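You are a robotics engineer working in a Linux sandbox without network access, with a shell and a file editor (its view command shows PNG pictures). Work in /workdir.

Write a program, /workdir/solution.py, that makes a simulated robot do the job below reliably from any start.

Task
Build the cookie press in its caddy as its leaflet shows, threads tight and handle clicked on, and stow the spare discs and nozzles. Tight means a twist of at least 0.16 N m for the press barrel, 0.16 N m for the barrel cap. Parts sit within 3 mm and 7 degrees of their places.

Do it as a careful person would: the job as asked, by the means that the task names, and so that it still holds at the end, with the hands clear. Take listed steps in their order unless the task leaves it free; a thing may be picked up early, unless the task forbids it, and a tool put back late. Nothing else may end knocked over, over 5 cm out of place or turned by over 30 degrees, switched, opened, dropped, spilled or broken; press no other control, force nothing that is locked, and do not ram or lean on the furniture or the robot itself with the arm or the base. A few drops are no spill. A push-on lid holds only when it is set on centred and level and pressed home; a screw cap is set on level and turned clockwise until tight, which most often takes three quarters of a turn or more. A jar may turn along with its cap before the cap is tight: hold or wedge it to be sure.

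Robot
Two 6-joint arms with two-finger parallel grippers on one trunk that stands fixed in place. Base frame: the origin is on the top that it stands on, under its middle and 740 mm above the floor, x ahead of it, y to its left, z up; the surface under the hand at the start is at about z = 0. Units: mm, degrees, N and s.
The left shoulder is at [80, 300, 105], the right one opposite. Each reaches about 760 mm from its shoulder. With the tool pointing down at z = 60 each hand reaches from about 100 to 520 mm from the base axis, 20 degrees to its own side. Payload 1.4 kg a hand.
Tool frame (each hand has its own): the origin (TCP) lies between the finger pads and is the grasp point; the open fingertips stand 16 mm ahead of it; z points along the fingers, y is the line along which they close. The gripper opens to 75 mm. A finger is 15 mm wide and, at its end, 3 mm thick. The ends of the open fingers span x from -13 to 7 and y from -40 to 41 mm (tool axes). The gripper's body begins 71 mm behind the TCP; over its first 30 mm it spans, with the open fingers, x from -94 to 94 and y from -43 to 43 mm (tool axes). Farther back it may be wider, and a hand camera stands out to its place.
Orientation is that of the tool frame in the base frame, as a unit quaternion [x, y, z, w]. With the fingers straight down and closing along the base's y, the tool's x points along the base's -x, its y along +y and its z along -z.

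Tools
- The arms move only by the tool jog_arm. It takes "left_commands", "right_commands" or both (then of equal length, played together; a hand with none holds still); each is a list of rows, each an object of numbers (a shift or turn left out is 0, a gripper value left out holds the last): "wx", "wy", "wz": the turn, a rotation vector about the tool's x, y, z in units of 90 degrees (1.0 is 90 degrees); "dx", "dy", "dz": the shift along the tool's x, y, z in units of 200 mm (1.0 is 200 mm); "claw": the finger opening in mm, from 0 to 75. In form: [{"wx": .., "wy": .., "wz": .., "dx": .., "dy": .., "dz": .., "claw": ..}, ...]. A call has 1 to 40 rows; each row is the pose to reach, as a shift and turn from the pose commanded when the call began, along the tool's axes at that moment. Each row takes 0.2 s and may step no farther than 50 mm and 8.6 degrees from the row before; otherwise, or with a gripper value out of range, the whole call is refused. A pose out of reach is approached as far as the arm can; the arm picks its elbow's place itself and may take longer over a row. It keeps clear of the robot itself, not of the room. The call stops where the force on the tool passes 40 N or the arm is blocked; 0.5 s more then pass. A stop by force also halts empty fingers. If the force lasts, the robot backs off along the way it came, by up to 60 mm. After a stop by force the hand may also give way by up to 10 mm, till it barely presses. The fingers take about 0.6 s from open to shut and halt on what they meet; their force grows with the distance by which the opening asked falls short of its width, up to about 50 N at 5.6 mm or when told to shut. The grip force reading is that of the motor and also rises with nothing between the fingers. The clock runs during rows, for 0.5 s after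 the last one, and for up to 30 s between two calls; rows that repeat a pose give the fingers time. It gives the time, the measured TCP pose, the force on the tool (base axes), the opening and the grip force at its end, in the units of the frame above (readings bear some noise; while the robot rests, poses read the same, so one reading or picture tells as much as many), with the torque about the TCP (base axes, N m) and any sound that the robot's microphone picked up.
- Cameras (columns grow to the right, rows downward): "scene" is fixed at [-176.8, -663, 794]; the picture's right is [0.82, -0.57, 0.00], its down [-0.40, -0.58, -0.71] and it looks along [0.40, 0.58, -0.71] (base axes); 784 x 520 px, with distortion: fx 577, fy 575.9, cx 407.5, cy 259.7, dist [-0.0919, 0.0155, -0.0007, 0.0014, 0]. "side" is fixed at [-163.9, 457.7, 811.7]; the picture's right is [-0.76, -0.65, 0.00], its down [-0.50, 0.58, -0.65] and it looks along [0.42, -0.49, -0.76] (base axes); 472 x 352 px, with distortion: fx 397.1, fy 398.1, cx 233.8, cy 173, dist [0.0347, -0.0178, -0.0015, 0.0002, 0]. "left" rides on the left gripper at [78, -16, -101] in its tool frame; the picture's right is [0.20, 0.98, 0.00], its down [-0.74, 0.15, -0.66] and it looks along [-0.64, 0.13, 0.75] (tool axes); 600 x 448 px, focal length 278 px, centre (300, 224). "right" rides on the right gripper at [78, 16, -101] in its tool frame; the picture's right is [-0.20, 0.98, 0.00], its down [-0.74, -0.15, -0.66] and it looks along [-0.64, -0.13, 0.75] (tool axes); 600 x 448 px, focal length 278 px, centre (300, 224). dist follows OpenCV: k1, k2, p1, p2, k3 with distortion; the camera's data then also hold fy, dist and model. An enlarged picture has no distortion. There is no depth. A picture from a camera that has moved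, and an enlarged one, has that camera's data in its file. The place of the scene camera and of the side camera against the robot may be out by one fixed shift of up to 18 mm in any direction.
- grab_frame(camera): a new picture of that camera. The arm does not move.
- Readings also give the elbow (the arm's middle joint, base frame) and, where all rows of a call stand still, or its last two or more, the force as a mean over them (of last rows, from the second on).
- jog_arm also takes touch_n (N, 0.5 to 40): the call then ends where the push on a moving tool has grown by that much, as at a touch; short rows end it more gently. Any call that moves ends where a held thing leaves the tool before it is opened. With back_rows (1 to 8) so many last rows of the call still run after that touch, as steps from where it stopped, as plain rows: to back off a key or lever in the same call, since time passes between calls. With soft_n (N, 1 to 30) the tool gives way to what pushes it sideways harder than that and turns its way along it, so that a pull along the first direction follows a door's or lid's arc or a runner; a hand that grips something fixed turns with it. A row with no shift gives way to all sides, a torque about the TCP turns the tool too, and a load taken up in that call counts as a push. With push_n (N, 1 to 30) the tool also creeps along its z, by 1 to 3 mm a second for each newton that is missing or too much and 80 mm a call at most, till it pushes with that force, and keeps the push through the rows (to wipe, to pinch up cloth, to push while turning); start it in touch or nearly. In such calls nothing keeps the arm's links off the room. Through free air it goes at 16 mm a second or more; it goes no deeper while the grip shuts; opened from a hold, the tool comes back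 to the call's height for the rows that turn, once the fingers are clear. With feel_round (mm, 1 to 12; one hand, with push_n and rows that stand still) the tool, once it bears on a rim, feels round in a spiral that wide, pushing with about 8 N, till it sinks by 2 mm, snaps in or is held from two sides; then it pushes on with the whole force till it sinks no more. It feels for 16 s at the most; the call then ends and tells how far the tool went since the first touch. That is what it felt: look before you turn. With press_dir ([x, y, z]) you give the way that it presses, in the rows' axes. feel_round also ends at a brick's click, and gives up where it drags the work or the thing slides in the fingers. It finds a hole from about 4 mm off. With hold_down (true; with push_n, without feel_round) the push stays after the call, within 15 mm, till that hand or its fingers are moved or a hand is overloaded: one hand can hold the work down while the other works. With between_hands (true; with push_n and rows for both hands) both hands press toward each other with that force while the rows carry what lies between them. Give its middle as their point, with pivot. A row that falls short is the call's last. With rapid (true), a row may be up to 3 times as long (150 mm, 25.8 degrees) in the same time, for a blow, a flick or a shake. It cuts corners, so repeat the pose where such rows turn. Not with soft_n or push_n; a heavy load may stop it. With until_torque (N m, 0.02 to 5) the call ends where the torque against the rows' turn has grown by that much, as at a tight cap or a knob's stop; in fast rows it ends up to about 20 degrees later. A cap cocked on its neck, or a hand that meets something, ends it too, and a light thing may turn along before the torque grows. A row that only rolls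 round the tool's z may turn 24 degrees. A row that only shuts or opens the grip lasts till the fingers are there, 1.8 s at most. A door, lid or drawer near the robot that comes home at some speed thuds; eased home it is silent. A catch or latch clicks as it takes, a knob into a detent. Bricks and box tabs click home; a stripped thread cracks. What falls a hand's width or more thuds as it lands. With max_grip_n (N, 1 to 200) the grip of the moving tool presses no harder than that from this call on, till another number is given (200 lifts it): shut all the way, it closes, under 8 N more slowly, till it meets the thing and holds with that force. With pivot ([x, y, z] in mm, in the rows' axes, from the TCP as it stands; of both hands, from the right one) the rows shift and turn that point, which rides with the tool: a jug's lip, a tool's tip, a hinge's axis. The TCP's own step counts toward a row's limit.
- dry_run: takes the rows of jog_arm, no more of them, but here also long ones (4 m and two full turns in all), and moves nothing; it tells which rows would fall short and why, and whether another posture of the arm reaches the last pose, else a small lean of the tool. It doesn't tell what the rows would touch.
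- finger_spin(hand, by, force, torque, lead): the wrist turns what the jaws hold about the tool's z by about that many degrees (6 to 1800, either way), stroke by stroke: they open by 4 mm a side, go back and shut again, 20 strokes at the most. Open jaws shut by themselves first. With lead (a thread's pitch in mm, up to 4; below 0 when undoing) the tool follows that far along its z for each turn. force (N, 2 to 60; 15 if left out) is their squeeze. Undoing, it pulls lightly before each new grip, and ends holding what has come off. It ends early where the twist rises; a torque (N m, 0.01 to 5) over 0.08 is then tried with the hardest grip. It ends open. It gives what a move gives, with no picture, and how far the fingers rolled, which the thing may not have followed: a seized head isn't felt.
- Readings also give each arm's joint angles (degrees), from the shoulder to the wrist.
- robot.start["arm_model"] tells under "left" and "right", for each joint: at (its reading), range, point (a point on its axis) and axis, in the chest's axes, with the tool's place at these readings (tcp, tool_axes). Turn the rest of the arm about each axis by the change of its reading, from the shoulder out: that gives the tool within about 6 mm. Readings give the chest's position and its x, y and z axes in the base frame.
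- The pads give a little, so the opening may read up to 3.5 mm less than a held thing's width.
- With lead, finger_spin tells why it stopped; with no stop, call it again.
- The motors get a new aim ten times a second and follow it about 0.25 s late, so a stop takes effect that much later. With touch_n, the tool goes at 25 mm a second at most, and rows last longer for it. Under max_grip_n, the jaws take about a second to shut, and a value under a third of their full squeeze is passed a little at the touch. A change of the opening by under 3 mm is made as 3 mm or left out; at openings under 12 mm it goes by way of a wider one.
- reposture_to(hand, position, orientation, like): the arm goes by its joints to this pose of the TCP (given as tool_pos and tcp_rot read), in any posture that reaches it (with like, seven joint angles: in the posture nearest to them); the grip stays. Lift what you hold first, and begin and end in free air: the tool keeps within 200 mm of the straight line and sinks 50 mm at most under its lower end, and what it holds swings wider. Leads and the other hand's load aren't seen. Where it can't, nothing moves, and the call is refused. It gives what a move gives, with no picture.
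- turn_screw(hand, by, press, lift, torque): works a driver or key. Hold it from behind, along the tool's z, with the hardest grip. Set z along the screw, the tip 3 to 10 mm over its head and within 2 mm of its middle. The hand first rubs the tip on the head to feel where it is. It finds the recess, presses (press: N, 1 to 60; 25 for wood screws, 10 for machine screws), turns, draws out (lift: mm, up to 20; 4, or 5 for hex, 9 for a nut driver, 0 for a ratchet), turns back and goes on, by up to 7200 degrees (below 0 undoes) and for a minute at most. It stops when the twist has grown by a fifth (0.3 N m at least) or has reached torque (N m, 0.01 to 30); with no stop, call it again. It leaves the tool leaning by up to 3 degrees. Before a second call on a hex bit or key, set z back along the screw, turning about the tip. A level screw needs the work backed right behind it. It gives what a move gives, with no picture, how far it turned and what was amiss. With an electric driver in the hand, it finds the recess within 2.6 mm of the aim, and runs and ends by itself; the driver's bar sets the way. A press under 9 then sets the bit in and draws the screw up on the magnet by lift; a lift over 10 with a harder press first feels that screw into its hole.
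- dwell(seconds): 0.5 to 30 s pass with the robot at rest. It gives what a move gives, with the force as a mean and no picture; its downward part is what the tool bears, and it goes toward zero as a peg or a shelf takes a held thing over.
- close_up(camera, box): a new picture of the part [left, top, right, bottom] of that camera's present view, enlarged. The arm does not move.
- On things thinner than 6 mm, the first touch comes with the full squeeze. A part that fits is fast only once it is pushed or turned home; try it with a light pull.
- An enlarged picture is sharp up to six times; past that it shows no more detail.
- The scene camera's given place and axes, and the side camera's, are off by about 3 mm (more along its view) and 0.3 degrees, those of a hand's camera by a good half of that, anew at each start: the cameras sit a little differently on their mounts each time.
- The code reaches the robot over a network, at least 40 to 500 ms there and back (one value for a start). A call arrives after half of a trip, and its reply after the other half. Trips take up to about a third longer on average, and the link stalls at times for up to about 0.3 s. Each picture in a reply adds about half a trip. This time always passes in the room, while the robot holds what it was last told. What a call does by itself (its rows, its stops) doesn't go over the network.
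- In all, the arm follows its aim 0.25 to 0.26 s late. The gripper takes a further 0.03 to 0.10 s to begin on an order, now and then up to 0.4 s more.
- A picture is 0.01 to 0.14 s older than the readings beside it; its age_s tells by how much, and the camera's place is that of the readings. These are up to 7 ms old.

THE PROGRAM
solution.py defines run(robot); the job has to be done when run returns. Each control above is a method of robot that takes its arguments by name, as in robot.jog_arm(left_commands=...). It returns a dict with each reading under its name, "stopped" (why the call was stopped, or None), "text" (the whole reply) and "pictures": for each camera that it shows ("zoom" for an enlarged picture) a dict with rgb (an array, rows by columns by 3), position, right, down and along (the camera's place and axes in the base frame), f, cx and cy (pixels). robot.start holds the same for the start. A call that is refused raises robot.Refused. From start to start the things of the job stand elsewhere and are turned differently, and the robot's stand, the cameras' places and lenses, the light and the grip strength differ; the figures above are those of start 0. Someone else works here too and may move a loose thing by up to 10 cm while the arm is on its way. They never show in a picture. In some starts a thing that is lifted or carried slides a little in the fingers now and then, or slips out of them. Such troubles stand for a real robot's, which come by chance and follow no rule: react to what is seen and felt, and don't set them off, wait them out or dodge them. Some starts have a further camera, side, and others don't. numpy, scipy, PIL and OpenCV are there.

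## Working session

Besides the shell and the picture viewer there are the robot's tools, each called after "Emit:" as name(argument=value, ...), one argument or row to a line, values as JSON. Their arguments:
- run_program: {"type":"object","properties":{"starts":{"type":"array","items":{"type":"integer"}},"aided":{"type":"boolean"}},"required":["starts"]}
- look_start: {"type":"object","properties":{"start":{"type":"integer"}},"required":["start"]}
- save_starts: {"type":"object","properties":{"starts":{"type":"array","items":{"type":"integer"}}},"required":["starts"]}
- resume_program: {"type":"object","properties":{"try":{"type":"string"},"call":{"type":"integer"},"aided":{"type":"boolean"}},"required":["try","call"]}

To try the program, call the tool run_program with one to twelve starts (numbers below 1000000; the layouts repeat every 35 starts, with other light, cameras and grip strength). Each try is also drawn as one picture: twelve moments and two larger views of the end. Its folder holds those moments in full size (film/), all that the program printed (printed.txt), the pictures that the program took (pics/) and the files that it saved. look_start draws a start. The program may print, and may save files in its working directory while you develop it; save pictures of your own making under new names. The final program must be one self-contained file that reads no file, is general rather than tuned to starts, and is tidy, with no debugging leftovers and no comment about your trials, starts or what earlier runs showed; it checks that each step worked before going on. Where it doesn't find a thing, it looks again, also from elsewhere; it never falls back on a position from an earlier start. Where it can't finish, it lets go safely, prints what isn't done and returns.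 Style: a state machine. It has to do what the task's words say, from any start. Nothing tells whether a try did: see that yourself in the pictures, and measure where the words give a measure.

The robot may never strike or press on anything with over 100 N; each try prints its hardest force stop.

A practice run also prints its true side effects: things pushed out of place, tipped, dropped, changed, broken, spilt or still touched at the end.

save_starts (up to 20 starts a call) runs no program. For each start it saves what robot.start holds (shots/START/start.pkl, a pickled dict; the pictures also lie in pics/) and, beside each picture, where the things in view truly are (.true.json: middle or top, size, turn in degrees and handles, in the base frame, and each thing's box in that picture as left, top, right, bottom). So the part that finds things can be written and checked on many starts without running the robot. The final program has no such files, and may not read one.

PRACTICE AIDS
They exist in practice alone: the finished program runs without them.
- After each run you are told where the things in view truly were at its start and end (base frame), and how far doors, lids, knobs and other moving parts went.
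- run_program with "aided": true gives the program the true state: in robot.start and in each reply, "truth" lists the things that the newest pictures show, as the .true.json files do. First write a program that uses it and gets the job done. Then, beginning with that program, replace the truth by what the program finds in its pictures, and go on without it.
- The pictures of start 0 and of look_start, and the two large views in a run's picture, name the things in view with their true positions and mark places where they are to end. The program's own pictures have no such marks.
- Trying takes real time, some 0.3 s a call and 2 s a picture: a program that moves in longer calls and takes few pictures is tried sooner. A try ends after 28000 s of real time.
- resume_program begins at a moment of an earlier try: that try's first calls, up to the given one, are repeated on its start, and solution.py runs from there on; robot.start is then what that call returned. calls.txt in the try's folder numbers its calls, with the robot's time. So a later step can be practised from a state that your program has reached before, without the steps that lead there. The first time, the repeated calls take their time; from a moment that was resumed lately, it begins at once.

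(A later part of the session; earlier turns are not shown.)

```bash
cd /workdir; cat src/e_world.py src/f_plan.py
```

```text
# ---------------------------------------------------------------- things, grips and room to move

Kind = namedtuple('Kind', 'shape skin grips spins rests')
Grip = namedtuple('Grip', 'pose width lean cost')

PAD = 10.0
FLIP = turn(X, 180)
ANY_SPIN = np.arange(0, 360, 15.0)
LEANS = (0, 10, 20, 30, 40, 50, 60, 70, -15, -30, -45, -60)
LYING_LEANS = (90, 110, -90)


def side_grips(width, floors, cost=0.0, leans=LEANS):
    """Grips across a thing's axis, leaning off it, whose fingertips stay above one of the floors."""
    grips = []
    for rank, floor in enumerate(floors):
        for lean in leans:
            height = floor + (16 - PAD) * np.cos(np.radians(lean)) + 7 * abs(np.sin(np.radians(lean)))
            grips.append(Grip(shift(z=height) @ turn(Y, 180 - lean) @ shift(z=-PAD), width, lean,
                              cost + 6 * rank + 0.25 * min(abs(lean), 60) + 0.3 * np.clip(max(-lean, lean - 40), 0, 30)))
    return grips


def make_kind(shape, grips=(), spins=ANY_SPIN, rests=(np.eye(4),)):
    skin = [polygon(radius, z, 10) for _, _, middle, _, _, half, radius in shape.blocks
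            for z in np.linspace(middle - half, middle + half, 2 + int(half / 8))]
    return Kind(shape, np.vstack(skin), list(grips), spins, rests)


def disc_kind(paint):
    by_faces = Grip(turn(X, 90) @ shift(z=-18), 4.0, 90, 0.0)
    return make_kind(disc_shape(paint), [by_faces] + side_grips(40, [-0.4], 30), np.arange(0, 360, 10.0),
                     [shift(z=2)])


KINDS = {
    'caddy': make_kind(caddy_shape()),
    'drainer': make_kind(drainer_shape()),
    'leaflet': make_kind(leaflet_shape(), rests=[shift(z=133.5) @ turn(X, 63)]),
    'nozzle': make_kind(nozzle_shape(), side_grips(22, [3.5])),
    'ring': make_kind(ring_shape(), [grip._replace(pose=turn(Z, 30) @ grip.pose) for grip in side_grips(52, [11.5])],
                      np.arange(0, 360, 60.0)),
    'barrel': make_kind(barrel_shape(), side_grips(43, [65, 85, 45]) + side_grips(43, [50], leans=LYING_LEANS),
                        rests=[np.eye(4), shift(z=27.5) @ turn(Y, 93)]),
    'plunger': make_kind(plunger_shape(), side_grips(10, [132])),
    'cap': make_kind(cap_shape(), side_grips(53, [4])),
    'handle': make_kind(handle_shape(), side_grips(36, [13])),
    **{paint: disc_kind(paint) for paint in ('red', *SLOTS)},
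}


class Thing:
    """A part of the job. It stands on the table, rides on another thing, is in a hand or is not known."""

    def __init__(self, kind):
        self.name, self.kind, self.shape = kind, KINDS[kind], KINDS[kind].shape
        self.base = self.local = self.seat = None

    @property
    def pose(self):
        if isinstance(self.base, Arm):
            return self.base.tool() @ self.local
        return self.local if self.base is None else self.base.pose @ self.local

    @property
    def middle(self):
        return carry(self.pose, [self.shape.middle])[0]

    @property
    def standing(self):
        return self.local is not None and not isinstance(self.base, Arm)

    def put(self, local, base=None):
        self.base, self.local = base, local


def box_corners(shape, pose, margin=0.0):
    return carry(pose, grid(*zip(shape.low - margin, shape.high + margin)))


class Furniture:
    """Whatever stands about besides the job's things, as distances in a grid of cells."""

    CELL = 10.0
    CORNER = np.array([-400.0, -1100.0, 0.0])
    CELLS = (125, 220, 70)

    def __init__(self):
        self.places = self.CORNER + self.CELL * np.moveaxis(np.indices(self.CELLS), 0, -1)
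        x, y, z = np.moveaxis(self.places, -1, 0)
        self.fixed = (np.hypot(x + 0.31 * np.maximum(z - 60, 0), y) < np.where(z < 90, 50, 32)) | (x > 690)
        self.fixed |= (z < 5) & (np.abs(x - 60) < 35) & (np.abs(np.abs(y) - 300) < 100)
        self.fill((z < 195) | (x > 560))

    def fill(self, taken):
        self.field = (ndimage.distance_transform_edt(~(taken | self.fixed)) * self.CELL).astype(np.float32)

    def distance(self, points):
        cells = np.moveaxis((points - self.CORNER) / self.CELL, -1, 0)
        return ndimage.map_coordinates(self.field, cells, order=1, mode='nearest')


class World:
    """What is known of the table, and the ways that an arm can take over it."""

    JOINT_LEVERS = np.array([5, 5, 4, 3, 3, 1.5])
    WAY_MARGIN = 14.0

    def __init__(self, arms, things):
        self.arms, self.things = arms, things
        self.furniture = Furniture()
        self.random = np.random.default_rng(0)

    def scene(self, arm=None, without=()):
        """The shapes in the way of a camera."""
        shapes = [(thing.shape, thing.pose) for thing in self.things if thing.local is not None and thing not in without]
        return shapes + [arm.fingers()] if arm else shapes

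    def obstacles(self, without=()):
        return [(thing.shape, thing.pose) for thing in self.things if thing.standing and thing not in without]

    def clearance(self, arm, angles, opening, obstacles, load=None):
        """How much room the arm, and the points that it carries, have beyond their margins."""
        links = arm.links(angles)
        spheres, table = arm.body(links, opening), arm.spheres
        link, radius, margin = table[:, 0], table[:, 4], table[:, 5]
        if load is not None:
            spheres = np.concatenate([spheres, carry(links[:, 5], load)], 1)
            link, radius, margin = (np.r_[column, np.full(len(load), value)]
                                    for column, value in ((link, 6), (radius, 0), (margin, 2)))
        trunk, hand, moving = link <= 1, link >= 4, link >= 2
        gaps = [length(spheres[:, hand, None] - spheres[:, None, trunk]) - radius[hand, None] - radius[trunk] - 14]
        spheres, size = spheres[:, moving], (radius + margin)[moving]
        gaps += [spheres[..., 2] - size, self.furniture.distance(spheres) - size - 8]
        for other in self.arms:
            if other is not arm:
                big = other.spheres[:, 4] > 10
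                theirs = other.body(other.links(other.angles), other.opening)[big]
                gaps.append(length(spheres[:, size > 9, None] - theirs) - size[size > 9, None] - other.spheres[big, 4] - 35)
        room = np.min([gap.reshape(len(angles), -1).min(1) for gap in gaps], 0)
        for shape, pose in obstacles:
            local = carry(invert(pose), spheres)
            rows, columns = np.nonzero(((local > shape.low - size[:, None] - 30)
                                        & (local < shape.high + size[:, None] + 30)).all(-1))
            np.minimum.at(room, rows, shape.distance(local[rows, columns]) - size[columns])
        return np.minimum(room, 30)

    def route(self, arm, goal, opening):
        """Corners of a free way from the arm's angles to the goal, or None."""
        obstacles = self.obstacles()
        load = carry(arm.load.local, arm.load.kind.skin) if arm.load else None
        ends = np.array([arm.angles, goal])
        room_at_ends = self.clearance(arm, ends, opening, obstacles, load)

        def free(angles):
            from_ends = length((angles[:, None] - ends) * self.JOINT_LEVERS)
            need = np.minimum((room_at_ends - 1.5 + 0.15 * from_ends).min(1), self.WAY_MARGIN)
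            return (self.clearance(arm, angles, opening, obstacles, load) >= need) & (joint_room(angles) >= 0)

        raised = grid([0], [-6, -14, -25, -40], [0, -10], [0], [0], [0])
        nodes = [*(ends[:, None] + raised).reshape(-1, 6), *(np.r_[end[0], REST[1:]] for end in ends)]
        around = ends[self.random.integers(2, size=160)] + self.random.normal([0, -14, -5, 0, 0, 0], [15, 14, 14, 10, 12, 25], (160, 6))
        nodes = np.vstack([nodes, around])
        nodes = np.vstack([ends, nodes[free(nodes)]])
        spans = length((nodes[:, None] - nodes) * self.JOINT_LEVERS)
        costs, checked = spans + 40, set()
        for _ in range(250):
            before = dijkstra(costs, indices=1, return_predecessors=True)[1]
            way = [0]
            while way[-1] > 1 or len(way) == 1:
                way.append(before[way[-1]])
            if way[-1] < 0:
                return None
            for a, b in zip(way, way[1:]):
                if (a, b) not in checked and not free(np.linspace(nodes[a], nodes[b], 2 + int(spans[a, b] / 10))).all():
                    costs[a, b] = costs[b, a] = np.inf
                    break
                checked |= {(a, b), (b, a)}
            else:
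                return nodes[way[1:]]
        return None

    def travel(self, arm, goal, opening=None):
        if not arm.in_step:
            arm.get_in_step()
        corners = self.route(arm, goal, max(opening or 0, arm.opening))
        if corners is None:
            raise Setback(f'the {arm.name} arm has no free way')
        arm.follow(corners, opening)


# ---------------------------------------------------------------- planning a transfer

Stance = namedtuple('Stance', 'cost place rise')
Transfer = namedtuple('Transfer', 'cost arm grip source target final')


def wide_opening(grip):
    return min(max(grip.width + 24, 40 if grip.width > 5 else 26), 75)


def loose_opening(grip):
    return grip.width + 11


def raised(pose, rise):
    return shift(z=rise) @ pose


def likenesses(thing, pose):
    """The poses in which the thing looks and sits the same."""
    poses = pose @ turn(Z, thing.kind.spins)
    return np.concatenate([poses, poses @ FLIP]) if thing.kind.shape.low[Z] < 0 else poses


def stances(world, arm, thing, pose, grips, opening, lift):
    """For each grip the best way to hold the thing at that pose, coming and going straight down and up."""
    places = likenesses(thing, pose)
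    obstacles = world.obstacles([thing]) + [(thing.shape, pose)]
    top = carry(pose, thing.kind.skin)[:, Z].max()
    found = {}
    for number in grips:
        grip = thing.kind.grips[number]
        tools = places @ grip.pose
        rises = np.maximum(top + 16 - carry(tools, [[-6.5, 0, 16], [7, 0, 16]])[..., Z].min(1), lift)
        angles = arm.solve(raised(tools[:, None], rises[:, None] * [0, 0.3, 0.65, 1]))
        room = joint_room(angles).min(1)
        slant = angle_between(tools[:, :3, Z], np.array([0, 0, -1]))
        able = np.flatnonzero((room > 2) & (slant < 75) & (np.ptp(angles, axis=1).max(1) < 70))
        if not len(able):
            continue
        gap = world.clearance(arm, angles[able].reshape(-1, 6), opening(grip), obstacles).reshape(-1, 4)
        cost = (4 * np.maximum(7 - room[able], 0) + 3 * np.maximum(3 - gap[:, 0], 0) + 0.5 * np.maximum(12 - gap[:, 3], 0)
                + 0.15 * slant[able] + np.abs(angles[able, 0] - [0, 10, 0, 0, 90, 0]) @ [0.03, 0.12, 0, 0, 0.1, 0.04])
        cost[gap.min(1) < 0] = np.inf
        if np.isfinite(cost.min()):
            best = able[cost.argmin()]
            found[number] = Stance(cost.min(), places[best], rises[best])
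    return found


def free_spots(world, thing, near):
    """Open places on the table, those on the way between the near points first."""
    others = world.obstacles([thing])
    ys = [pose[Y, 3] for _, pose in world.obstacles()]
    spots = grid(np.arange(130, 480, 35.0), np.arange(min(ys) - 40, max(ys) + 40, 35.0), [8.0])
    gap = np.min([world.furniture.distance(spots + [0, 0, 25]) - 25]
                 + [shape.distance(carry(invert(pose), spots)) for shape, pose in others], 0) - thing.shape.high[X]
    reach = np.min([np.abs(length(spots[:, :2] - [60, arm.side * 300]) - 300) for arm in world.arms], 0)
    cost = sum(length(spots - point) for point in near) + 5 * np.maximum(80 - gap, 0) + reach
    return spots[gap > 30][np.argsort(cost[gap > 30])]


def stops_for(world, thing, goal):
    """Poses on the table where the thing could be set down on its way: upright first, then lying too."""
    spots = free_spots(world, thing, [thing.middle, goal[:3, 3]])
    upright, *lying = thing.kind.rests
    for spot in spots[:12]:
        yield shift(*spot[:2]) @ upright
    for number, spot in enumerate(spots[:90:2]):
        for rest in [upright] + lying:
            pose = turn(Z, 137.0 * number) @ rest
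            pose = shift(*spot[:2] - carry(pose, [thing.shape.middle])[0, :2]) @ pose
            skin = carry(pose, thing.kind.skin)
            if all(shape.distance(carry(invert(at), skin)).min() > 25 for shape, at in world.obstacles([thing])):
                yield pose


def plan_transfer(world, thing, goal, lift, leans):
    """The next move of the thing: to its goal, or to a stop where it can be taken anew."""
    grips = thing.kind.grips

    def holds(pose, numbers, opening, rise):
        return {(arm, number): stance for arm in world.arms
                for number, stance in stances(world, arm, thing, pose, numbers, opening, rise).items()}

    sources = holds(thing.pose, range(len(grips)), wide_opening, 40)
    targets = holds(goal, [n for n, grip in enumerate(grips) if leans[0] <= grip.lean <= leans[1]], loose_opening, lift)
    onward = {hold: (stance.cost + grips[hold[1]].cost, stance, True) for hold, stance in targets.items()}
    stops, poses, best, patience = [], stops_for(world, thing, goal), None, 8
    while sources and targets and patience:
        for stop in stops + stops:
            rest = min([stance.cost + onward[hold][0] for hold, stance in stop.items() if hold in onward], default=np.inf)
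            for hold, stance in stop.items():
                cost = stance.cost + grips[hold[1]].cost + 40 + rest
                if cost < onward.get(hold, [np.inf])[0]:
                    onward[hold] = cost, stance, False
        best = min((Transfer(stance.cost + onward[hold][0], hold[0], grips[hold[1]], stance, *onward[hold][1:])
                    for hold, stance in sources.items() if hold in onward), key=lambda plan: plan.cost, default=None)
        pose = next(poses, None)
        if pose is None or (best and best.final and best.cost < 80):
            break
        stops.append(holds(pose, range(len(grips)), wide_opening, 40))
        patience -= best is not None
    return best
```

```bash
cd /workdir; cat src/g_sight.py; cat dev/proto.py
```

```text
# ---------------------------------------------------------------- looking about

RESTING = (12, 12, 1.5, 0.5, 0.5, 10)


def relocate(shape, pose, view, scene, reach=20.0, turns=(0,), leeway=RESTING):
    """Fits a thing that should rest about at that pose."""
    middle = carry(pose, [shape.middle])[0]
    turned = [shift(*middle) @ turn(Z, angle) @ shift(*-middle) @ pose for angle in turns]
    start = max((slide(shape, guess, view, scene, reach) for guess in turned), key=lambda found: found[0])[1]
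    ray = carry(start, [shape.middle])[0] - view.eye
    if ray[Z] < -0.3 * length(ray):
        start = shift(*ray * (pose[Z, 3] - start[Z, 3]) / ray[Z]) @ start
    prior = start.copy()
    prior[Z, 3] = pose[Z, 3]
    return align(shape, start, [view], scene, prior, leeway)


def levelled(seen, rest):
    """The rest pose, moved over the table to where the thing is seen."""
    spin = (seen[:3, :3] @ rest[:3, :3].T)[:2, :2]
    pose = turn(Z, np.degrees(np.arctan2(spin[1, 0] - spin[0, 1], np.trace(spin)))) @ rest
    pose[:2, 3] = seen[:2, 3]
    return pose


class Lookout:
    """Postures from which an arm's camera can look at the table."""

    def __init__(self, world, arm):
        self.world, self.arm = world, arm
        angles = world.random.uniform([-115, -45, 45, 35, 40, -110], [115, 50, 140, 83, 140, 110], (16000, 6))
        tools = chain(arm.side, angles)[:, 5]
        self.angles = angles[(tools[:, Z, 3] > 70) & (tools[:, Z, 3] < 400) & (tools[:, Z, Z] < -0.35)]
        self.view = View(arm.picture, np.eye(4))
        pixels = grid(np.arange(0, self.view.size[1], 8), np.arange(0, self.view.size[0], 8))[:, ::-1]
        hidden = np.isfinite(cast([(fingers_shape(75), invert(arm.lens))], np.zeros(3), self.view.rays(pixels))[0])
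        hidden = hidden.reshape(-1, len(range(0, self.view.size[0], 8)))
        self.open_sight = cv2.resize((~ndimage.binary_dilation(hidden)).astype(np.uint8), tuple(self.view.size)) > 0

    def sharpness(self, points, angles=None):
        """For each posture and point: 0 if the point is out of sight, and nearer 1 the better it is seen."""
        cameras = self.arm.tool(self.angles if angles is None else angles) @ self.arm.lens
        pixels = self.view.project(carry(invert(cameras), points))
        sight = points - cameras[:, None, :3, 3]
        steep = -sight[..., Z] / length(sight)
        shown = self.view.holds(pixels, 25) & self.view.pick(self.open_sight, pixels)
        return shown * np.clip(2.5 * steep - 0.4, 0, 1) * np.minimum(300 / length(sight), 1)

    def go(self, merit):
        """Moves to the best posture that can be reached; tells whether there was one."""
        merit = merit - 1e-4 * merit.max() * length((self.angles - self.arm.angles) * World.JOINT_LEVERS)
        for batch in np.array_split(np.argsort(-merit), len(merit) // 200)[:15]:
            batch = batch[merit[batch] > 0]
            if not len(batch):
                break
            for best in batch[self.world.clearance(self.arm, self.angles[batch], 75, self.world.obstacles()) > 12][:3]:
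                try:
                    self.world.travel(self.arm, self.angles[best], 75)
                    self.arm.send([self.arm.aim])
                    return True
                except Setback:
                    continue
        return False

    def novelty(self, visited):
        """Nearer 1 the more a posture differs from those visited."""
        if not len(visited):
            return np.ones(len(self.angles))
        return np.minimum(length((self.angles[:, None] - visited) * [1, 1, 1, 1, 1, 0.5]).min(1) / 70, 1)


class Calibration:
    """A Kalman filter over both arms' errors and the caddy's place, fed with views of the caddy."""

    def __init__(self, arms, caddy):
        self.arms, self.caddy = arms, caddy
        self.spread = np.diag(np.r_[ERROR_SPREAD, ERROR_SPREAD, 20, 20, 5] ** 2)

    def forget_caddy(self):
        self.spread[-3:] = self.spread[:, -3:] = 0
        self.spread[-3:, -3:] = np.diag([60, 60, 20]) ** 2

    def update(self, arm, view, fit):
        in_camera = invert(view.pose) @ fit.pose
        size = len(ERROR_GUESS)
        first = size * self.arms.index(arm)
        used = np.r_[first:first + size, -3:0]

        def caddy_pose(step):
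            return nudge(self.caddy.pose, np.r_[step[-3:-1], 0, 0, 0, step[-1]])

        def miss(step):
            return twist_between(caddy_pose(step), arm.tool(errors=arm.errors + step[first:first + size]) @ arm.lens @ in_camera)

        step = np.zeros(len(self.spread))
        for _ in range(2):
            now, slopes = miss(step), np.zeros((6, len(step)))
            slopes[:, used] = np.transpose([(miss(step + 0.01 * way) - now) * 100 for way in np.eye(len(step))[used]])
            by_joints = slopes[:, first:first + 6] * [0.1, 0.04, 0.04, 0.08, 0.1, 0.1]
            noise = 4 * fit.spread + by_joints @ by_joints.T + np.diag([0.3, 0.3, 0.3, 0.05, 0.05, 0.05]) ** 2
            weight = invert(slopes @ self.spread @ slopes.T + noise)
            surprise = slopes @ step - now
            gain = self.spread @ slopes.T @ weight
            step = gain @ surprise
        if surprise @ weight @ surprise > 40:
            return False
        self.spread = self.spread - gain @ slopes @ self.spread
        self.caddy.put(caddy_pose(step))
        for other, change in zip(self.arms, step[:-3].reshape(2, -1)):
            other.errors = other.errors + change
        return True


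import pickle
from PIL import Image
np.set_printoptions(suppress=True,linewidth=200,precision=1)
NAMES={'cookie press caddy':'caddy','six-sided foot ring':'ring','plunger':'plunger','icing nozzle':'nozzle','press barrel':'barrel','barrel cap':'cap','plunger handle':'handle','disc drainer':'drainer',**{c+' pattern disc':c for c in('red',*SLOTS)}}
def truepose(t):
    k=NAMES[t['name']]; c=np.array(t['centre']); R=turn(Z,t['yaw'])
    if k in SLOTS or k=='red': return shift(*c)@R@turn(X,t['tilt'])
    if k=='drainer': return shift(c[0],c[1],0)@R
    return shift(*c)@R@turn(Y,t['tilt'])@shift(z=-t['size'][2]/2)
NPIC=[0]
def shot(tag,v,items,scene):
    im=(255*(np.clip(v.rgb,0,255)/255)**0.7).astype(np.uint8)
    for sh,T in items:
        P,n,e=outline(sh,T,v,[x for x in scene+items if x[0] is not sh])
        if len(P):
            uv,n=v.trace(T,P,n)
            for p,ok in zip(uv,nearest_edges(v,uv,n,e,0.8)[1]>0.5): cv2.circle(im,tuple((p*8).round().astype(int)),8,(0,255,0) if ok else (255,0,255),-1,cv2.LINE_AA,3)
    cv2.putText(im,f'{NPIC[0]} {tag}',(5,18),0,0.6,(0,0,255),2); Image.fromarray(im).save(f'd{NPIC[0]:03d}.jpg',quality=88); NPIC[0]+=1
class P:
    def __init__(s,robot):
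        s.robot=robot; s.arms=[Arm(robot,'left',1),Arm(robot,'right',-1)]; s.things=[]
        for t in robot.start['truth']:
            if NAMES.get(t['name'],'drainer')!='drainer': th=Thing(NAMES[t['name']]); th.put(truepose(t)); s.things.append(th)
        d=Thing('drainer'); d.put(s.by('red').pose@shift(0,45,-18)); s.things.append(d); s.caddy=s.by('caddy')
        s.w=World(s.arms,s.things); s.look={a:Lookout(s.w,a) for a in s.arms}
    def by(s,k): return [t for t in s.things if t.name==k][0]
    def truth(s,name):
        T={t['name']:t for t in s.robot.grab_frame(camera='scene')['truth']}; C=truepose(T['cookie press caddy'])
        for n,t in T.items():
            if NAMES.get(n)==name and name!='nozzle': print('   TRUTH',name,(invert(C)@truepose(t))[:3,3],'tilt',t['tilt'],'yaw',t['yaw'],'caddy',T['cookie press caddy']['centre'],T['cookie press caddy']['yaw'],{k:v for k,v in t.items() if k not in('name','centre','size','yaw','tilt','box','foot_top_z')})
    def setup(s):
        for a in s.arms:
            a.get_in_step(); T=a.tool(); a.glide(shift(z=140-T[2,3])@T,30); a.glide(shift(min(T[0,3],370),T[1,3],290)@turn(Y,140),30); a.follow([REST])
        cal=Calibration(s.arms,s.caddy); pts=carry(s.caddy.pose,grid(np.linspace(-140,140,6),[-45,45],[14]))
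        for a in s.arms:
            seen=[]
            for k in range(5):
                L=s.look[a]; ok=L.go(L.sharpness(pts).mean(1)*L.novelty(seen)); seen.append(a.angles)
                v=a.look(box_corners(s.caddy.shape,s.caddy.pose,45 if k==0 else 15)); sc=s.w.scene(a,[s.caddy])
                f=relocate(s.caddy.shape,s.caddy.pose,v,sc,45 if k<2 else 15,range(-8,9,2) if k<2 else(0,),(15,15,15,4,4,5))
                print('cal',a.name,a.angles.round(),twist_between(s.caddy.pose,f.pose),round(f.match,2),f.match>0.5 and cal.update(a,v,f))
            s.w.travel(a,REST); print(a.errors)
        F=s.w.furniture; Pl=F.places; cy=s.caddy.pose[1,3]; x0=max([480]+[t.middle[0]+50 for t in s.things if abs(t.middle[1]-cy)<220])
        F.fill((np.abs(Pl[...,1]-cy)<200)&(Pl[...,2]<250)&(Pl[...,0]>x0+0.58*Pl[...,2]))
    def use(s,arm):
        for a in s.arms:
            if a is not arm and np.abs(a.goal-REST).max()>1: s.w.travel(a,REST)
    def pick(s,th,arm,grip,st):
        s.use(arm); s.w.travel(arm,arm.solve(raised(st.place@grip.pose,st.rise)),wide_opening(grip)); arm.send([arm.aim])
        v=arm.look(box_corners(th.shape,st.place,20),4); sc=s.w.scene(arm,[th]); f=relocate(th.shape,st.place,v,sc); shot('pick '+th.name,v,[(th.shape,f.pose)],sc)
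        print('pick',th.name,arm.name,grip.lean,twist_between(st.place,f.pose),round(f.match,2))
        tool=f.pose@grip.pose; arm.settle(raised(tool,0.8*st.rise)); arm.settle(raised(tool,14)); arm.settle(tool,7)
        arm.set_jaws(0,6); print('   grip',arm.opening,arm.reading[arm.name+'_gripper_force'],twist_between(tool,arm.tool()),arm.force)
        th.put(invert(grip.pose),arm); arm.load=th; arm.glide(raised(tool,st.rise),15)
    def inhand(s,arm,v,th,sc):
        tool=arm.tool(); f=align(th.shape,th.pose,[v],sc,th.pose,(4,0.7,4,0.7,4,0.7),tool[:3,:3]); new=invert(tool)@f.pose
        print('   inhand',twist_between(th.local,new),round(f.match,2)); th.local=new; return f
    def assembly(s):
        sh=Shape(); sh.include(s.caddy.shape,np.eye(4)); parts=[t for t in s.things if t.base is s.caddy]
        for t in parts: sh.include(t.shape,t.local)
        return sh,parts+[s.caddy]
    def sight(s,arm,th,seat,mouth,C):
        sh,parts=s.assembly(); pts=np.vstack([box_corners(th.shape,th.pose,8),(C@seat)[:3,3]+grid([-55,55],[-55,55],[mouth-10])])
        v=arm.look(pts); sc=s.w.scene(arm,parts); f=relocate(sh,C,v,sc,12,leeway=(4,4,2,.6,.6,1.5))
        print('   caddy',twist_between(C,f.pose),round(f.match,2)); g=s.inhand(arm,v,th,[(sh,f.pose),arm.fingers()]); shot('aim '+th.name,v,[(sh,f.pose),(th.shape,g.pose)],[arm.fingers()]); return f.pose
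    def place(s,th,arm,grip,st,seat,mouth,over=5):
        seat=invert(s.caddy.pose)@st.place; s.w.travel(arm,arm.solve(raised(st.place@invert(th.local),st.rise))); arm.send([arm.aim])
        C=s.sight(arm,th,seat,mouth,s.caddy.pose); arm.settle(raised(C@seat@invert(th.local),mouth+7))
        C=s.sight(arm,th,seat,mouth,C); tool=C@seat@invert(th.local); arm.settle(raised(tool,mouth+3),5); print('   settled',twist_between(raised(tool,mouth+3),arm.tool()))
        for z in([mouth-5] if mouth>20 else [])+[3,-over]:
            arm.glide(raised(tool,z),6 if z>mouth-10 or z<0 else 10); print('   down',z,twist_between(tool,arm.tool()),arm.force,arm.torque,[v for k,v in arm.reading.items() if 'sound' in k])
        return C,seat,tool
    def release(s,th,arm,grip,st,tool):
        arm.glide(raised(tool,max(arm.tool()[2,3]-tool[2,3],0)-1.5)); arm.set_jaws(loose_opening(grip)); arm.load=None; arm.glide(raised(tool,st.rise),15)
    def verify(s,th,arm,C,seat):
        th.put(seat,s.caddy); arm.set_jaws(75); sh,parts=s.assembly(); v=arm.look(np.vstack([box_corners(th.shape,C@seat,35)])); f=relocate(sh,C,v,[arm.fingers()],10,leeway=(4,4,2,.6,.6,1.5))
        s.caddy.put(levelled(f.pose,s.caddy.pose)); sc=[(t.shape,f.pose@(t.local if t is not s.caddy else np.eye(4))) for t in parts if t is not th]+[arm.fingers()]
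        g=align(th.shape,f.pose@seat,[v],sc,f.pose@seat,(3,3,4,4,4,4)); print('   verify',twist_between(f.pose@seat,g.pose),round(g.match,2),round(f.match,2),'local',(invert(f.pose)@g.pose)[:3,3]); shot('ver '+th.name,v,[(th.shape,g.pose)],sc); s.truth(th.name)
    def bring(s,th,seat,mouth,leans):
        while True:
            p=plan_transfer(s.w,th,s.caddy.pose@seat,mouth+20,leans); s.pick(th,p.arm,p.grip,p.source); arm=p.arm
            if p.final: return p,*s.place(th,arm,p.grip,p.target,seat,mouth)
            st=p.target; s.w.travel(arm,arm.solve(raised(st.place@invert(th.local),st.rise))); v=arm.look(box_corners(th.shape,th.pose,10)); g=s.inhand(arm,v,th,[arm.fingers()]); shot('stage',v,[(th.shape,g.pose)],[arm.fingers()])
            tool=st.place@invert(th.local); arm.settle(raised(tool,12)); arm.glide(raised(tool,-4),5); print('   set',twist_between(tool,arm.tool()),arm.force); s.release(th,arm,p.grip,st,tool); th.put(st.place)
    def simple(s,th,seat,mouth,leans):
        p,C,seat,tool=s.bring(th,seat,mouth,leans); s.release(th,p.arm,p.grip,p.target,tool); s.verify(th,p.arm,C,seat)
```

```bash
cd /workdir; for f in dev/x4.py dev/x5.py dev/x6.py dev/x7.py dev/x8.py dev/ck.py dev/t_sw.py dev/t2.py dev/t3.py dev/mk.sh dev/fake.py dev/t_plan.py dev/mont.py dev/dm.py; do echo "#### $f"; cat $f; done
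```

```text
#### dev/x4.py
def tr(s,arm,name,extra=''):
    T={t['name']:t for t in s.robot.grab_frame(camera='scene')['truth']}; C=T['cookie press caddy']
    t=[t for n,t in T.items() if NAMES.get(n)==name][0]
    print(extra,'z',t['centre'][2],'yaw',t['yaw'],'ring',T.get('six-sided foot ring',{}).get('yaw'),'cad',C['centre'][:2],C['yaw'],'F',arm.force,'Tz',np.round(arm.torque,2)[2],arm.reading['stopped'] or '',[v for k,v in arm.reading.items() if 'sound' in k] or '')
def run(robot):
    robot=Counting(robot); s=load_state('/workdir/runs/012*/ck_160_*',robot)
    p,C,seat,tool=s.tmp; arm=p.arm; th=s.by('barrel'); ax=(C@seat)[:3,3]; arm.take(robot.start); arm.get_in_step()
    about=lambda a:shift(*ax)@turn(Z,a)@shift(*-ax)
    hi,lo=60,-60; a=60; n=0
    for stroke in range(3):
        while a>lo:
            a-=5; dz=arm.tool()[2,3]-tool[2,3]
            path=arm.solve(np.array([about(a+k)@raised(tool,dz-6) for k in (0,0,0)]))
            good=arm.send(path); arm.goal=arm.aim
            e=twist_between(about(a)@tool,arm.tool())
            if a%20==0 or e[5]>1.2: tr(s,arm,'barrel',f'{stroke} {a} {e[[2,5]]}')
            n+=e[5]>1.5
            if not good or n>14: print(arm.reading['text']); return
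        arm.glide(about(a)@raised(tool,dz)); arm.set_jaws(56)
        path=arm.solve(np.array([about(k)@raised(tool,dz) for k in (*np.arange(a,hi,6),hi,hi)])); arm.send(path); arm.goal=arm.aim; a=hi
        arm.set_jaws(0,6)
#### dev/x5.py
def run(robot):
    robot=Counting(robot); s=load_state('/workdir/runs/012*/ck_160_*',robot); robot.n=400
    p,C,seat,tool=s.tmp; arm=p.arm; th=s.by('barrel'); arm.take(robot.start); arm.get_in_step(); arm.set_jaws(60); arm.load=None
    arm.glide(raised(arm.tool(),70),15); th.put(shift(z=33),s.caddy); s.caddy.put(shift(3,4)@s.caddy.pose@turn(Z,-13))
    s.w.travel(arm,REST)
    th=s.by('plunger'); seat=shift(z=43); p=plan_transfer(s.w,th,s.caddy.pose@seat,135,(-60,60)); print(p.arm.name,p.grip.lean,p.final,p.cost); arm=p.arm
    other=[a for a in s.arms if a is not arm][0]; L=s.look[arm]; sh,parts=s.assembly()
    pts=carry(s.caddy.pose,np.vstack([grid([-60,60],[-45,45],[14]),grid([0],[0],[158]*4)])); seen=[]
    for k in range(3):
        L.go(L.sharpness(pts).mean(1)**2*L.novelty(seen)); seen.append(arm.angles); v=arm.look(pts); f=relocate(sh,s.caddy.pose,v,[arm.fingers()],15,leeway=(4,4,2,.6,.6,2.5)); shot('asm',v,[(sh,f.pose)],[arm.fingers()])
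        print('asm',twist_between(s.caddy.pose,f.pose),f.match); s.caddy.put(levelled(f.pose,s.caddy.pose))
    v=arm.look(carry(s.caddy.pose,grid([-25,25],[-25,25],[158])),6); shot('top',v,[(sh,f.pose)],[])
    p=plan_transfer(s.w,th,s.caddy.pose@seat,135,(-60,60)); s.pick(th,arm,p.grip,p.source); st=p.target
    s.w.travel(arm,arm.solve(raised(st.place@invert(th.local),st.rise))); arm.settle(raised(st.place@invert(th.local),125))
    v=arm.look(); g=s.inhand(arm,v,th,[arm.fingers()]); shot('held',v,[(th.shape,g.pose),(sh,s.caddy.pose)],[arm.fingers()])
    arm.settle(raised(st.place@invert(th.local),125))
    L=s.look[other]; pts=carry(s.caddy.pose,grid([-30,30],[-30,30],[120,200])); L.go(L.sharpness(pts).mean(1)); v=other.look(pts)
    f=relocate(sh,s.caddy.pose,v,[(th.shape,th.pose)],10,leeway=(4,4,2,.3,.3,.5)); g=relocate(th.shape,th.pose,v,[(sh,f.pose)],10,leeway=(3,3,1,.5,.5,.5)); shot('other',v,[(th.shape,g.pose),(sh,f.pose)],[])
    print('other sees',(invert(f.pose)@g.pose)[:3,3],f.match,g.match,'believed',(invert(s.caddy.pose)@th.pose)[:3,3]); s.truth('plunger')
    s.tmp=p; save_state(s,robot,'plhover')
    tool=st.place@invert(th.local)
    for z in (118,108,90,60,30,8,-5):
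        arm.glide(raised(tool,z),6 if z>100 else 10); print('   down',z,twist_between(tool,arm.tool()),arm.force,arm.torque,[v for k,v in arm.reading.items() if 'sound' in k])
        if arm.tool()[2,3]-tool[2,3]>z+12: print('blocked'); break
    s.truth('plunger')
    s.release(th,arm,p.grip,st._replace(rise=60),tool); th.put(seat,s.caddy); s.truth('plunger'); save_state(s,robot,'plin')
#### dev/x6.py
def tr(s,arm,name,extra=''):
    T={t['name']:t for t in s.robot.grab_frame(camera='scene')['truth']}; C=T['cookie press caddy']
    t=([t for n,t in T.items() if NAMES.get(n)==name]+[dict(centre=0,yaw=0,tilt=0)])[0]
    print(extra,t['centre'],'yaw',t['yaw'],'tilt',t['tilt'],'cad',C['centre'][:2],C['yaw'],'F',arm.force,'Tz',np.round(arm.torque,2)[2],arm.reading['stopped'] or '',[v for k,v in arm.reading.items() if 'sound' in k] or '')
def run(robot):
    robot=Counting(robot); s=load_state('/workdir/runs/015*/ck_451_*',robot)
    th=s.by('cap'); seat=shift(z=152); p=plan_transfer(s.w,th,s.caddy.pose@seat,75,(-60,60)); print(p.arm.name,p.grip.lean,p.final,p.cost); arm=p.arm
    s.pick(th,arm,p.grip,p.source); st=p.target; seat=invert(s.caddy.pose)@st.place
    s.w.travel(arm,arm.solve(raised(st.place@invert(th.local),st.rise))); arm.send([arm.aim])
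    sh,parts=s.assembly(); C=s.caddy.pose
    v=arm.look(np.vstack([box_corners(th.shape,th.pose,8),carry(C,grid([-40,40],[-40,40],[20]))])); f=relocate(sh,C,v,s.w.scene(arm,parts),12,leeway=(4,4,2,.6,.6,1.5)); C=f.pose
    print('caddy',twist_between(s.caddy.pose,C),f.match); g=s.inhand(arm,v,th,[(sh,C),arm.fingers()]); shot('aim',v,[(sh,C),(th.shape,g.pose)],[arm.fingers()])
    tool=C@seat@invert(th.local); arm.settle(raised(tool,57)); tr(s,arm,'cap','hover')
    for z in (44,30,12,0,-8):
        arm.glide(raised(tool,z),6); tr(s,arm,'cap',f'down {z} {twist_between(tool,arm.tool())}')
        if arm.tool()[2,3]-tool[2,3]>z+12: print('blocked'); return
    s.tmp=p,C,seat,tool; save_state(s,robot,'capheld')
    ax=(C@seat)[:3,3]; about=lambda a:shift(*ax)@turn(Z,a)@shift(*-ax)
    A=np.arange(-90,91,10); ok=[a for a in A if joint_room(arm.solve(about(a)@tool))>3]; hi,lo=max(ok),min(ok); print(hi,lo); a=0
    for stroke in range(9):
        dz=arm.tool()[2,3]-tool[2,3]
        path=arm.solve(np.array([about(k)@raised(tool,dz-7) for k in np.linspace(a,lo,2+int((a-lo)/4))]))
        good=arm.send(path,until_torque=0.35); arm.goal=arm.aim
        tr(s,arm,'cap',f'{stroke} {twist_between(about(lo)@tool,arm.tool())}')
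        if not good: print(arm.reading['text'][:300]); break
        dz=arm.tool()[2,3]-tool[2,3]
        arm.glide(about(lo)@raised(tool,dz)); arm.set_jaws(64)
        path=arm.solve(np.array([about(k)@raised(tool,dz) for k in (*np.arange(lo,hi,6),hi,hi)])); arm.send(path); arm.goal=arm.aim; a=hi
        arm.set_jaws(0,6)
    arm.get_in_step(); tr(s,arm,'cap','instep'); arm.set_jaws(66); arm.load=None; arm.glide(raised(arm.tool(),65)); tr(s,arm,'cap','done'); th.put(shift(z=146),s.caddy); save_state(s,robot,'capon')
#### dev/x7.py
def tr(s,arm,name,extra=''):
    T={t['name']:t for t in s.robot.grab_frame(camera='scene')['truth']}; C=T['cookie press caddy']
    t=([t for n,t in T.items() if NAMES.get(n)==name]+[dict(centre=0,yaw=0,tilt=0)])[0]
    print(extra,t['centre'],'yaw',t['yaw'],'tilt',t['tilt'],'cad',C['centre'][:2],C['yaw'],'F',arm.force,'Tz',np.round(arm.torque,2)[2],arm.reading['stopped'] or '',[v for k,v in arm.reading.items() if 'sound' in k] or '')
def jt(arm,w):
    links=chain(arm.side,arm.angles); P,A=joint_axes(arm.side,links)
    return (A*(np.cross((links[5][:3,3]-P)/1000,w[:3])+w[3:])).sum(1)
def run(robot):
    robot=Counting(robot); s=load_state('/workdir/runs/018*/ck_561_*',robot); p,C,seat,tool=s.tmp; arm=p.arm; known=set(robot.start); print(robot.start['text'][-200:])
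    K=np.radians([80,80,80,10,10,10]); base=arm.solve(raised(tool,-1))
    np.set_printoptions(precision=2)
    for F in (0,3,6,9,12,15,18,21,24,28):
        aim=arm.within_limits(base+jt(arm,np.r_[0,0,-F,0,0,0])/K); ok=arm.send([aim]*4)
        print(F,arm.torque,{k:arm.reading[k] for k in set(arm.reading)-known},repr(arm.reading['text'][-60:]))
        tr(s,arm,'handle',f'   {twist_between(tool,arm.tool())}')
        if any('sound' in k for k in arm.reading) or not ok: print(arm.reading['text'][-300:]); break
    arm.get_in_step(); z=arm.tool()[2,3]-tool[2,3]
    for k in (0,10):
        arm.glide(raised(tool,z+k),6); tr(s,arm,'handle',f'up {k} {twist_between(tool,arm.tool())}')
    tr(s,arm,'plunger')
    arm.glide(raised(tool,z),6); arm.set_jaws(50); arm.load=None; arm.glide(raised(arm.tool(),45)); tr(s,arm,'handle','done')
#### dev/x8.py
def run(robot):
    robot=Counting(robot); s=P(robot); log=dict(truth=robot.start['truth'],first=[],stops=[])
    def grab(a):
        v=a.look(); return dict(pic=robot.last['pictures'][a.name],pose=v.pose,arm=a.name,angles=[b.angles for b in s.arms],truth=robot.last['truth'])
    for a in s.arms:
        a.get_in_step(); T=a.tool(); a.glide(shift(z=140-T[2,3])@T,30); a.glide(shift(min(T[0,3],370),T[1,3],290)@turn(Y,140),30); a.follow([REST],75)
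    places=grid(np.arange(-20,660,40.),np.arange(-880,660,40.),[0.])
    for a in s.arms[::-1]:
        L=s.look[a]; L.go(L.sharpness(places)@np.exp(-0.5*(length((places[:,:2]-[290,-100])/[120,300]))**2)); log['first'].append(grab(a)); s.w.travel(a,REST)
    cal=Calibration(s.arms,s.caddy); pts=carry(s.caddy.pose,grid(np.linspace(-140,140,6),[-45,45],[14]))
    for a in s.arms:
        seen=[]
        for k in range(5):
            L=s.look[a]; ok=L.go(L.sharpness(pts).mean(1)*L.novelty(seen)); seen.append(a.angles)
            v=a.look(box_corners(s.caddy.shape,s.caddy.pose,45 if k==0 else 15)); sc=[a.fingers()]
            f=relocate(s.caddy.shape,s.caddy.pose,v,sc,45 if k<2 else 15,range(-8,9,2) if k<2 else(0,),(15,15,15,4,4,5))
            print('cal',a.name,a.angles.round(),twist_between(s.caddy.pose,f.pose),round(f.match,2),f.match>0.5 and cal.update(a,v,f))
        s.w.travel(a,REST)
    cy=s.caddy.pose[1,3]; places=np.vstack([places,places[places[:,0]>380]+[0,0,170]])
    weight=np.exp(-(np.abs(places[:,1]-cy)/560)**4)*np.where(places[:,2]>0,0.5,1); seen=np.zeros(len(places)); sharp={a:s.look[a].sharpness(places) for a in s.arms}
    for k in range(8):
        gain={a:np.maximum(np.minimum(sharp[a],0.6)-seen,0)@weight for a in s.arms}; a=max(s.arms,key=lambda a:gain[a].max()); s.use(a)
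        ok=s.look[a].go(gain[a]); stop=[grab(a)]; seen=np.maximum(seen,s.look[a].sharpness(places,a.angles[None])[0]); print(k,a.name,a.angles,gain[a].max(),ok,(weight*(seen>0.35)).sum()/weight.sum())
        q=a.goal
        for d in ([7,0,0,0,0,0],[0,-5,0,2,0,0]):
            for sg in(1,-1):
                g=q+sg*np.array(d)
                if joint_room(g)>0 and s.w.clearance(a,g[None],75,[])[0]>0: a.follow([g]); a.send([a.aim]); stop.append(grab(a)); break
        log['stops'].append(stop)
    log.update(errors=[a.errors for a in s.arms],lens=[a.lens for a in s.arms],caddy=s.caddy.pose); pickle.dump(log,open('log.pkl','wb'))
#### dev/ck.py
import pickle, io, glob
class Counting:
    def __init__(s,robot,n=0): s._r=robot; s.n=n; s.start=robot.start; s.Refused=robot.Refused; s.last=None
    def __getattr__(s,k):
        f=getattr(s._r,k)
        def g(**kw):
            s.n+=1; s.last=f(**kw); return s.last
        return g
def _ids():
    d={id(k):('kind',n) for n,k in KINDS.items()}; d.update({id(k.shape):('shape',n) for n,k in KINDS.items()}); return d
def save_state(obj,robot,tag):
    ids=_ids()
    class Pk(pickle.Pickler):
        def persistent_id(s,o):
            if isinstance(o,Counting): return ('robot',0)
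            if isinstance(o,type) and globals().get(o.__name__) is o and o.__module__==Arm.__module__: return ('cls',o.__name__)
            if isinstance(o,np.ndarray) and o.shape==Furniture.CELLS+(3,): return ('places',0)
            return ids.get(id(o))
    import gzip
    with gzip.open(f'ck_{robot.n}_{tag}.pkl','wb',compresslevel=1) as f: Pk(f).dump(obj)
    print('CHECKPOINT',tag,'call',robot.n)
def load_state(path,robot):
    class Un(pickle.Unpickler):
        def persistent_load(s,p):
            if p[0]=='places': return Furniture.CORNER+Furniture.CELL*np.moveaxis(np.indices(Furniture.CELLS),0,-1)
            return robot if p[0]=='robot' else globals()[p[1]] if p[0]=='cls' else KINDS[p[1]] if p[0]=='kind' else KINDS[p[1]].shape
    import gzip
    path=glob.glob(path)[0]
    if robot is not None: robot.n=int(path.split('ck_')[1].split('_')[0])
    return Un(gzip.open(path,'rb')).load()
#### dev/t_sw.py
from fake import *
import sys
def world(n,run='020'):
    L=pickle.load(open(glob.glob(f'/workdir/runs/{run}_start{n}/log.pkl')[0],'rb')); w=fakeworld(n)
    for a,e,l in zip(w.arms,L['errors'],L['lens']): a.errors,a.lens=e,l
    C=[t for t in w.things if t.name=='caddy'][0]; D=L['caddy']@invert(C.pose)
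    for t in w.things: t.put(D@t.pose)
    return L,w
def mkview(w,g):
    v=View(g['pic'],g['pose']); arm=[a for a in w.arms if a.name==g['arm']][0]
    for a,q in zip(w.arms,g['angles']): a.angles=q; a.opening=75
    px=grid(np.arange(0,v.size[1],4),np.arange(0,v.size[0],4))[:,::-1]; rays=v.rays(px)
    hid=np.isfinite(cast([arm.fingers()],v.eye,rays)[0])
    for a in w.arms:
        big=(a.spheres[:,4]>10)&((a.spheres[:,0]<5)|(a is not arm)); c=a.body(a.links(a.angles),75)[big]-v.eye; r=a.spheres[big,4]+5
        d=rays@c.T; hid|=((d>0)&((c*c).sum(1)-d*d<r*r)).any(1)
    hid=hid.reshape(-1,len(range(0,v.size[0],4))); v.clear=cv2.resize((~ndimage.binary_dilation(hid)).astype(np.uint8),tuple(v.size))>0
    return v
if __name__=='__main__':
  n=int(sys.argv[1]); L,w=world(n); ims=[]; P=[]
  for st in L['stops']:
    t0=time.time(); vs=[mkview(w,g) for g in st]; p=relief(vs[0],vs[1:]); P.append(p); print(len(p),round(time.time()-t0,1),[round(length(v.eye-vs[0].eye)) for v in vs[1:]],end='; ')
    im=vs[0].rgb.astype(np.uint8).copy(); im[~vs[0].clear]//=3; uv=vs[0].project(p).round().astype(int)
    im[uv[:,1],uv[:,0]]=cv2.applyColorMap(np.clip(p[:,2]+20,0,255).astype(np.uint8)[:,None],cv2.COLORMAP_JET)[:,0,::-1]; ims.append(im)
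  P=np.vstack(P); P=P[P[:,2]>22]; H=np.zeros((448,600)); ij=np.c_[(750-P[:,0])/2.2,(750-P[:,1])/3].astype(int); ok=(ij>=0).all(1)&(ij<[448,600]).all(1)
  np.maximum.at(H,tuple(ij[ok].T),P[ok,2]); im=cv2.applyColorMap(np.clip(H+20,0,255).astype(np.uint8),cv2.COLORMAP_JET)[...,::-1].copy(); im[H==0]=255
  for t in w.things: cv2.circle(im,(int((750-t.middle[1])/3),int((750-t.middle[0])/2.2)),9,(0,0,0))
  mont(ims[:5]+[im],3,scale=0.85)
#### dev/t2.py
from t_sw import *
def drainer_full():
    sh=Shape(); sh.include(KINDS['drainer'].shape,np.eye(4)); sh.include(KINDS['red'].shape,shift(*PEDESTAL,18))
    for c,at in HOLDERS.items(): sh.include(KINDS[c].shape,shift(*at,26)@turn(X,90))
    return sh
SPEC={'caddy':(KINDS['caddy'].shape,np.eye(4),np.arange(0,360,8.),12),'leaflet':(KINDS['leaflet'].shape,KINDS['leaflet'].rests[0],np.arange(0,360,5.),14),
 'drainer':(drainer_full(),np.eye(4),np.arange(0,360,10.),8),'barrel':(KINDS['barrel'].shape,KINDS['barrel'].rests[1],np.arange(0,360,10.),7),
 'ring':(KINDS['ring'].shape,np.eye(4),np.arange(0,60,15.),4),**{k:(KINDS[k].shape,np.eye(4),[0],3) for k in('nozzle','cap','handle','plunger')}}
def busy_spots(v,sh,rest,step):
    spots=grid(np.arange(-60,680,step),np.arange(-950,750,step)); mid=carry(rest,[sh.middle])[0]; P=np.c_[spots,np.full(len(spots),mid[2])]
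    if not hasattr(v,'gap'):
        soft=cv2.GaussianBlur(v.tones,(0,0),1.0); g=length(np.dstack([cv2.Sobel(soft,-1,1,0),cv2.Sobel(soft,-1,0,1)]))/8
        v.gap=ndimage.distance_transform_edt(~((g>0.008)&v.clear))
    px=v.project(P); d=length(P-v.eye)
    return spots[v.shows(px,0)&(d<750)&(v.pick(v.gap,px)<14*v.focal[0]/d+1)]
if __name__=='__main__':
  n=int(sys.argv[1]); L,w=world(n); vs=[mkview(w,st[0]) for st in L['stops']]
  for k in sys.argv[2:] or SPEC:
    sh,rest,turns,step=SPEC[k]; t0=time.time(); out=[]
    tr=[t.middle[:2] for t in w.things if t.name==k] or [np.array({0:(580,-92),1:(583,-263)}.get(n,(0,0)))]
    for v in vs:
        spots=busy_spots(v,sh,rest,step)
        if not len(spots): out.append('-'); continue
        sc,poses=sweep(sh,rest,v,spots,turns); d=np.min([length(spots-p) for p in tr],0)
        hit=[sc[length(spots-p)<15+step].max(initial=0) for p in tr]; f=np.where(d>40,sc,0).argmax()
        near=min(w.things,key=lambda t:length(t.middle[:2]-spots[f])); tag=near.name[:3] if length(near.middle[:2]-spots[f])<near.shape.reach+10 else ''
        out.append('/'.join(f'{100*h:.0f}' for h in hit if h>0.1)+f'({100*sc[f]:.0f}{tag})')
    print(n,k,f'{(time.time()-t0)/len(vs):.1f}s',' '.join(out),flush=True)
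#### dev/t3.py
from t_sw import *
def busy(v):
    soft=cv2.GaussianBlur(v.tones,(0,0),0.8)
    steep=length(np.dstack([cv2.Sobel(soft,-1,1,0),cv2.Sobel(soft,-1,0,1)]))/8
    px=grid(np.arange(0,v.size[1],4),np.arange(0,v.size[0],4))[:,::-1]; at=v.at_height(px,0)
    ok=v.pick(v.clear&(steep<0.004),px)&(at[:,0]<680)&(at[:,0]>-50)&(length(at-v.eye)<900)
    table=np.median(v.pick(soft,px)[ok],0)
    hue=length(soft[...,:2]-table[:2]); dark=table[2]-soft[...,2]
    return steep,hue,dark
if __name__=='__main__':
    ims=[]
    for n,k in ((0,0),(0,1),(0,4),(1,0),(1,4),(6,1),(8,3),(27,1),(27,4)):
        L,w=world(n); v=mkview(w,L['stops'][k][0]); steep,hue,dark=busy(v); print(n,k,np.percentile(steep[v.clear],[25,50]).round(4)*1000)
        im=v.rgb.copy()*0.8; im[dark>0.2]=(0,0,255); im[hue>0.07]=(0,200,0); im[steep>0.006]=(255,255,0); im[steep>0.011]=(255,0,0); im[~v.clear]=0; ims.append(im.astype(np.uint8)[:330])
    mont(ims,3,scale=0.85)
#### dev/mk.sh
#!/bin/bash
# mk.sh [extra dev files] -> solution.py ; always refreshes dev/sol.py (library only)
cd /workdir; cat src/*.py > dev/sol.py
cat dev/sol.py > solution.py; for f in "$@"; do cat dev/$f >> solution.py; done
#### dev/fake.py
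from util import *
import time
NAMES={'cookie press caddy':'caddy','six-sided foot ring':'ring','plunger':'plunger','icing nozzle':'nozzle','press barrel':'barrel','barrel cap':'cap','plunger handle':'handle','disc drainer':'drainer',**{c+' pattern disc':c for c in('red',*SLOTS)}}
def truepose(t):
    k=NAMES[t['name']]; c=np.array(t['centre']); R=turn(Z,t['yaw'])
    if k in SLOTS or k=='red': return shift(*c)@R@turn(X,t['tilt'])
    if k=='drainer': return shift(c[0],c[1],0)@R
    return shift(*c)@R@turn(Y,t['tilt'])@shift(z=-t['size'][2]/2)
def truths(s):
    out=[]
    for f in glob.glob(f'/workdir/shots/{s}/pics/*.true.json'):
        for t in json.load(open(f))['things']:
            if not any(o['name']==t['name'] and o['centre']==t['centre'] for o in out): out.append(t)
    return out
class FakeRobot:
    def __init__(s,n): s.start=pickle.load(open(f'/workdir/shots/{n}/start.pkl','rb'))
def fakeworld(n):
    r=FakeRobot(n); arms=[Arm(r,'left',1),Arm(r,'right',-1)]; things=[]
    for t in truths(n):
        if t['name'] in NAMES and NAMES[t['name']]!='drainer': th=Thing(NAMES[t['name']]); th.put(truepose(t)); things.append(th)
    red=[t for t in things if t.name=='red'][0]; d=Thing('drainer'); d.put(red.pose@shift(0,45,-18)); things.append(d)
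    w=World(arms,things); P=w.furniture.places; cy=[t for t in things if t.name=='caddy'][0].pose[1,3]
    x0=max([480]+[t.middle[0]+50 for t in things if abs(t.middle[1]-cy)<220])
    w.furniture.fill((np.abs(P[...,1]-cy)<200)&(P[...,2]<250)&(P[...,0]>x0+0.58*P[...,2]))
    for a in arms: a.angles=a.goal=a.aim=REST.copy()
    return w
#### dev/t_plan.py
from fake import *
import sys
for n in (map(int,sys.argv[1:]) if sys.argv[1:] else range(35)):
    t0=time.time(); w=fakeworld(n); by=lambda k:[t for t in w.things if t.name==k]; C=by('caddy')[0]; out=[]
    steps=[(by(c)[0],shift(*SLOTS[c],34)@turn(X,90),34,(90,90)) for c in SLOTS]+[(t,shift(*p,14),34,(-30,50)) for t,p in zip(by('nozzle'),PEGS)]
    steps+=[(by('ring')[0],shift(z=14),30,(-30,50)),(by('red')[0],shift(z=42),30,(-30,40)),(by('barrel')[0],shift(z=33),35,(-15,30)),(by('plunger')[0],shift(z=44),128,(0,60)),(by('cap')[0],shift(z=145),72,(0,50)),(by('handle')[0],shift(z=187),32,(0,50))]
    for th,seat,lift,leans in steps:
        s=th.name[:3]+':'
        for k in range(3):
            p=plan_transfer(w,th,C.pose@seat,lift,leans,w.arms)
            if p is None: s+='NONE'; break
            s+=f'{p.arm.name[0]}{p.grip.lean}/{p.cost:.0f}'+('' if p.final else '>')
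            if p.final: break
            th.put(p.target.place)
        th.put(seat,C); out.append(s)
    print(n,f'{time.time()-t0:.0f}s',' '.join(out),flush=True)
#### dev/mont.py
import pickle,sys,numpy as np,cv2
from PIL import Image
def mont(ims,cols,path='/workdir/dev/m.png',scale=1.0):
    h=max(i.shape[0] for i in ims); w=max(i.shape[1] for i in ims)
    rows=(len(ims)+cols-1)//cols
    M=np.zeros((rows*h,cols*w,3),np.uint8)
    for k,i in enumerate(ims):
        if i.ndim==2: i=np.dstack([i]*3)
        M[k//cols*h:k//cols*h+i.shape[0],k%cols*w:k%cols*w+i.shape[1]]=i
    if scale!=1: M=cv2.resize(M,None,fx=scale,fy=scale,interpolation=cv2.INTER_AREA)
    Image.fromarray(M).save(path)
def load(run):
    import glob
    return pickle.load(open(glob.glob(f'/workdir/runs/{run}*/log.pkl')[0],'rb'))
#### dev/dm.py
import sys,glob,numpy as np
from PIL import Image
from mont import mont
d=glob.glob(f'/workdir/runs/{sys.argv[1]}*')[0]; ims=[np.array(Image.open(f'{d}/d{int(i):03d}.jpg')) for i in sys.argv[2:]]
mont(ims,3 if len(ims)>4 else 2,scale=0.85 if len(ims)>4 else 1)
```

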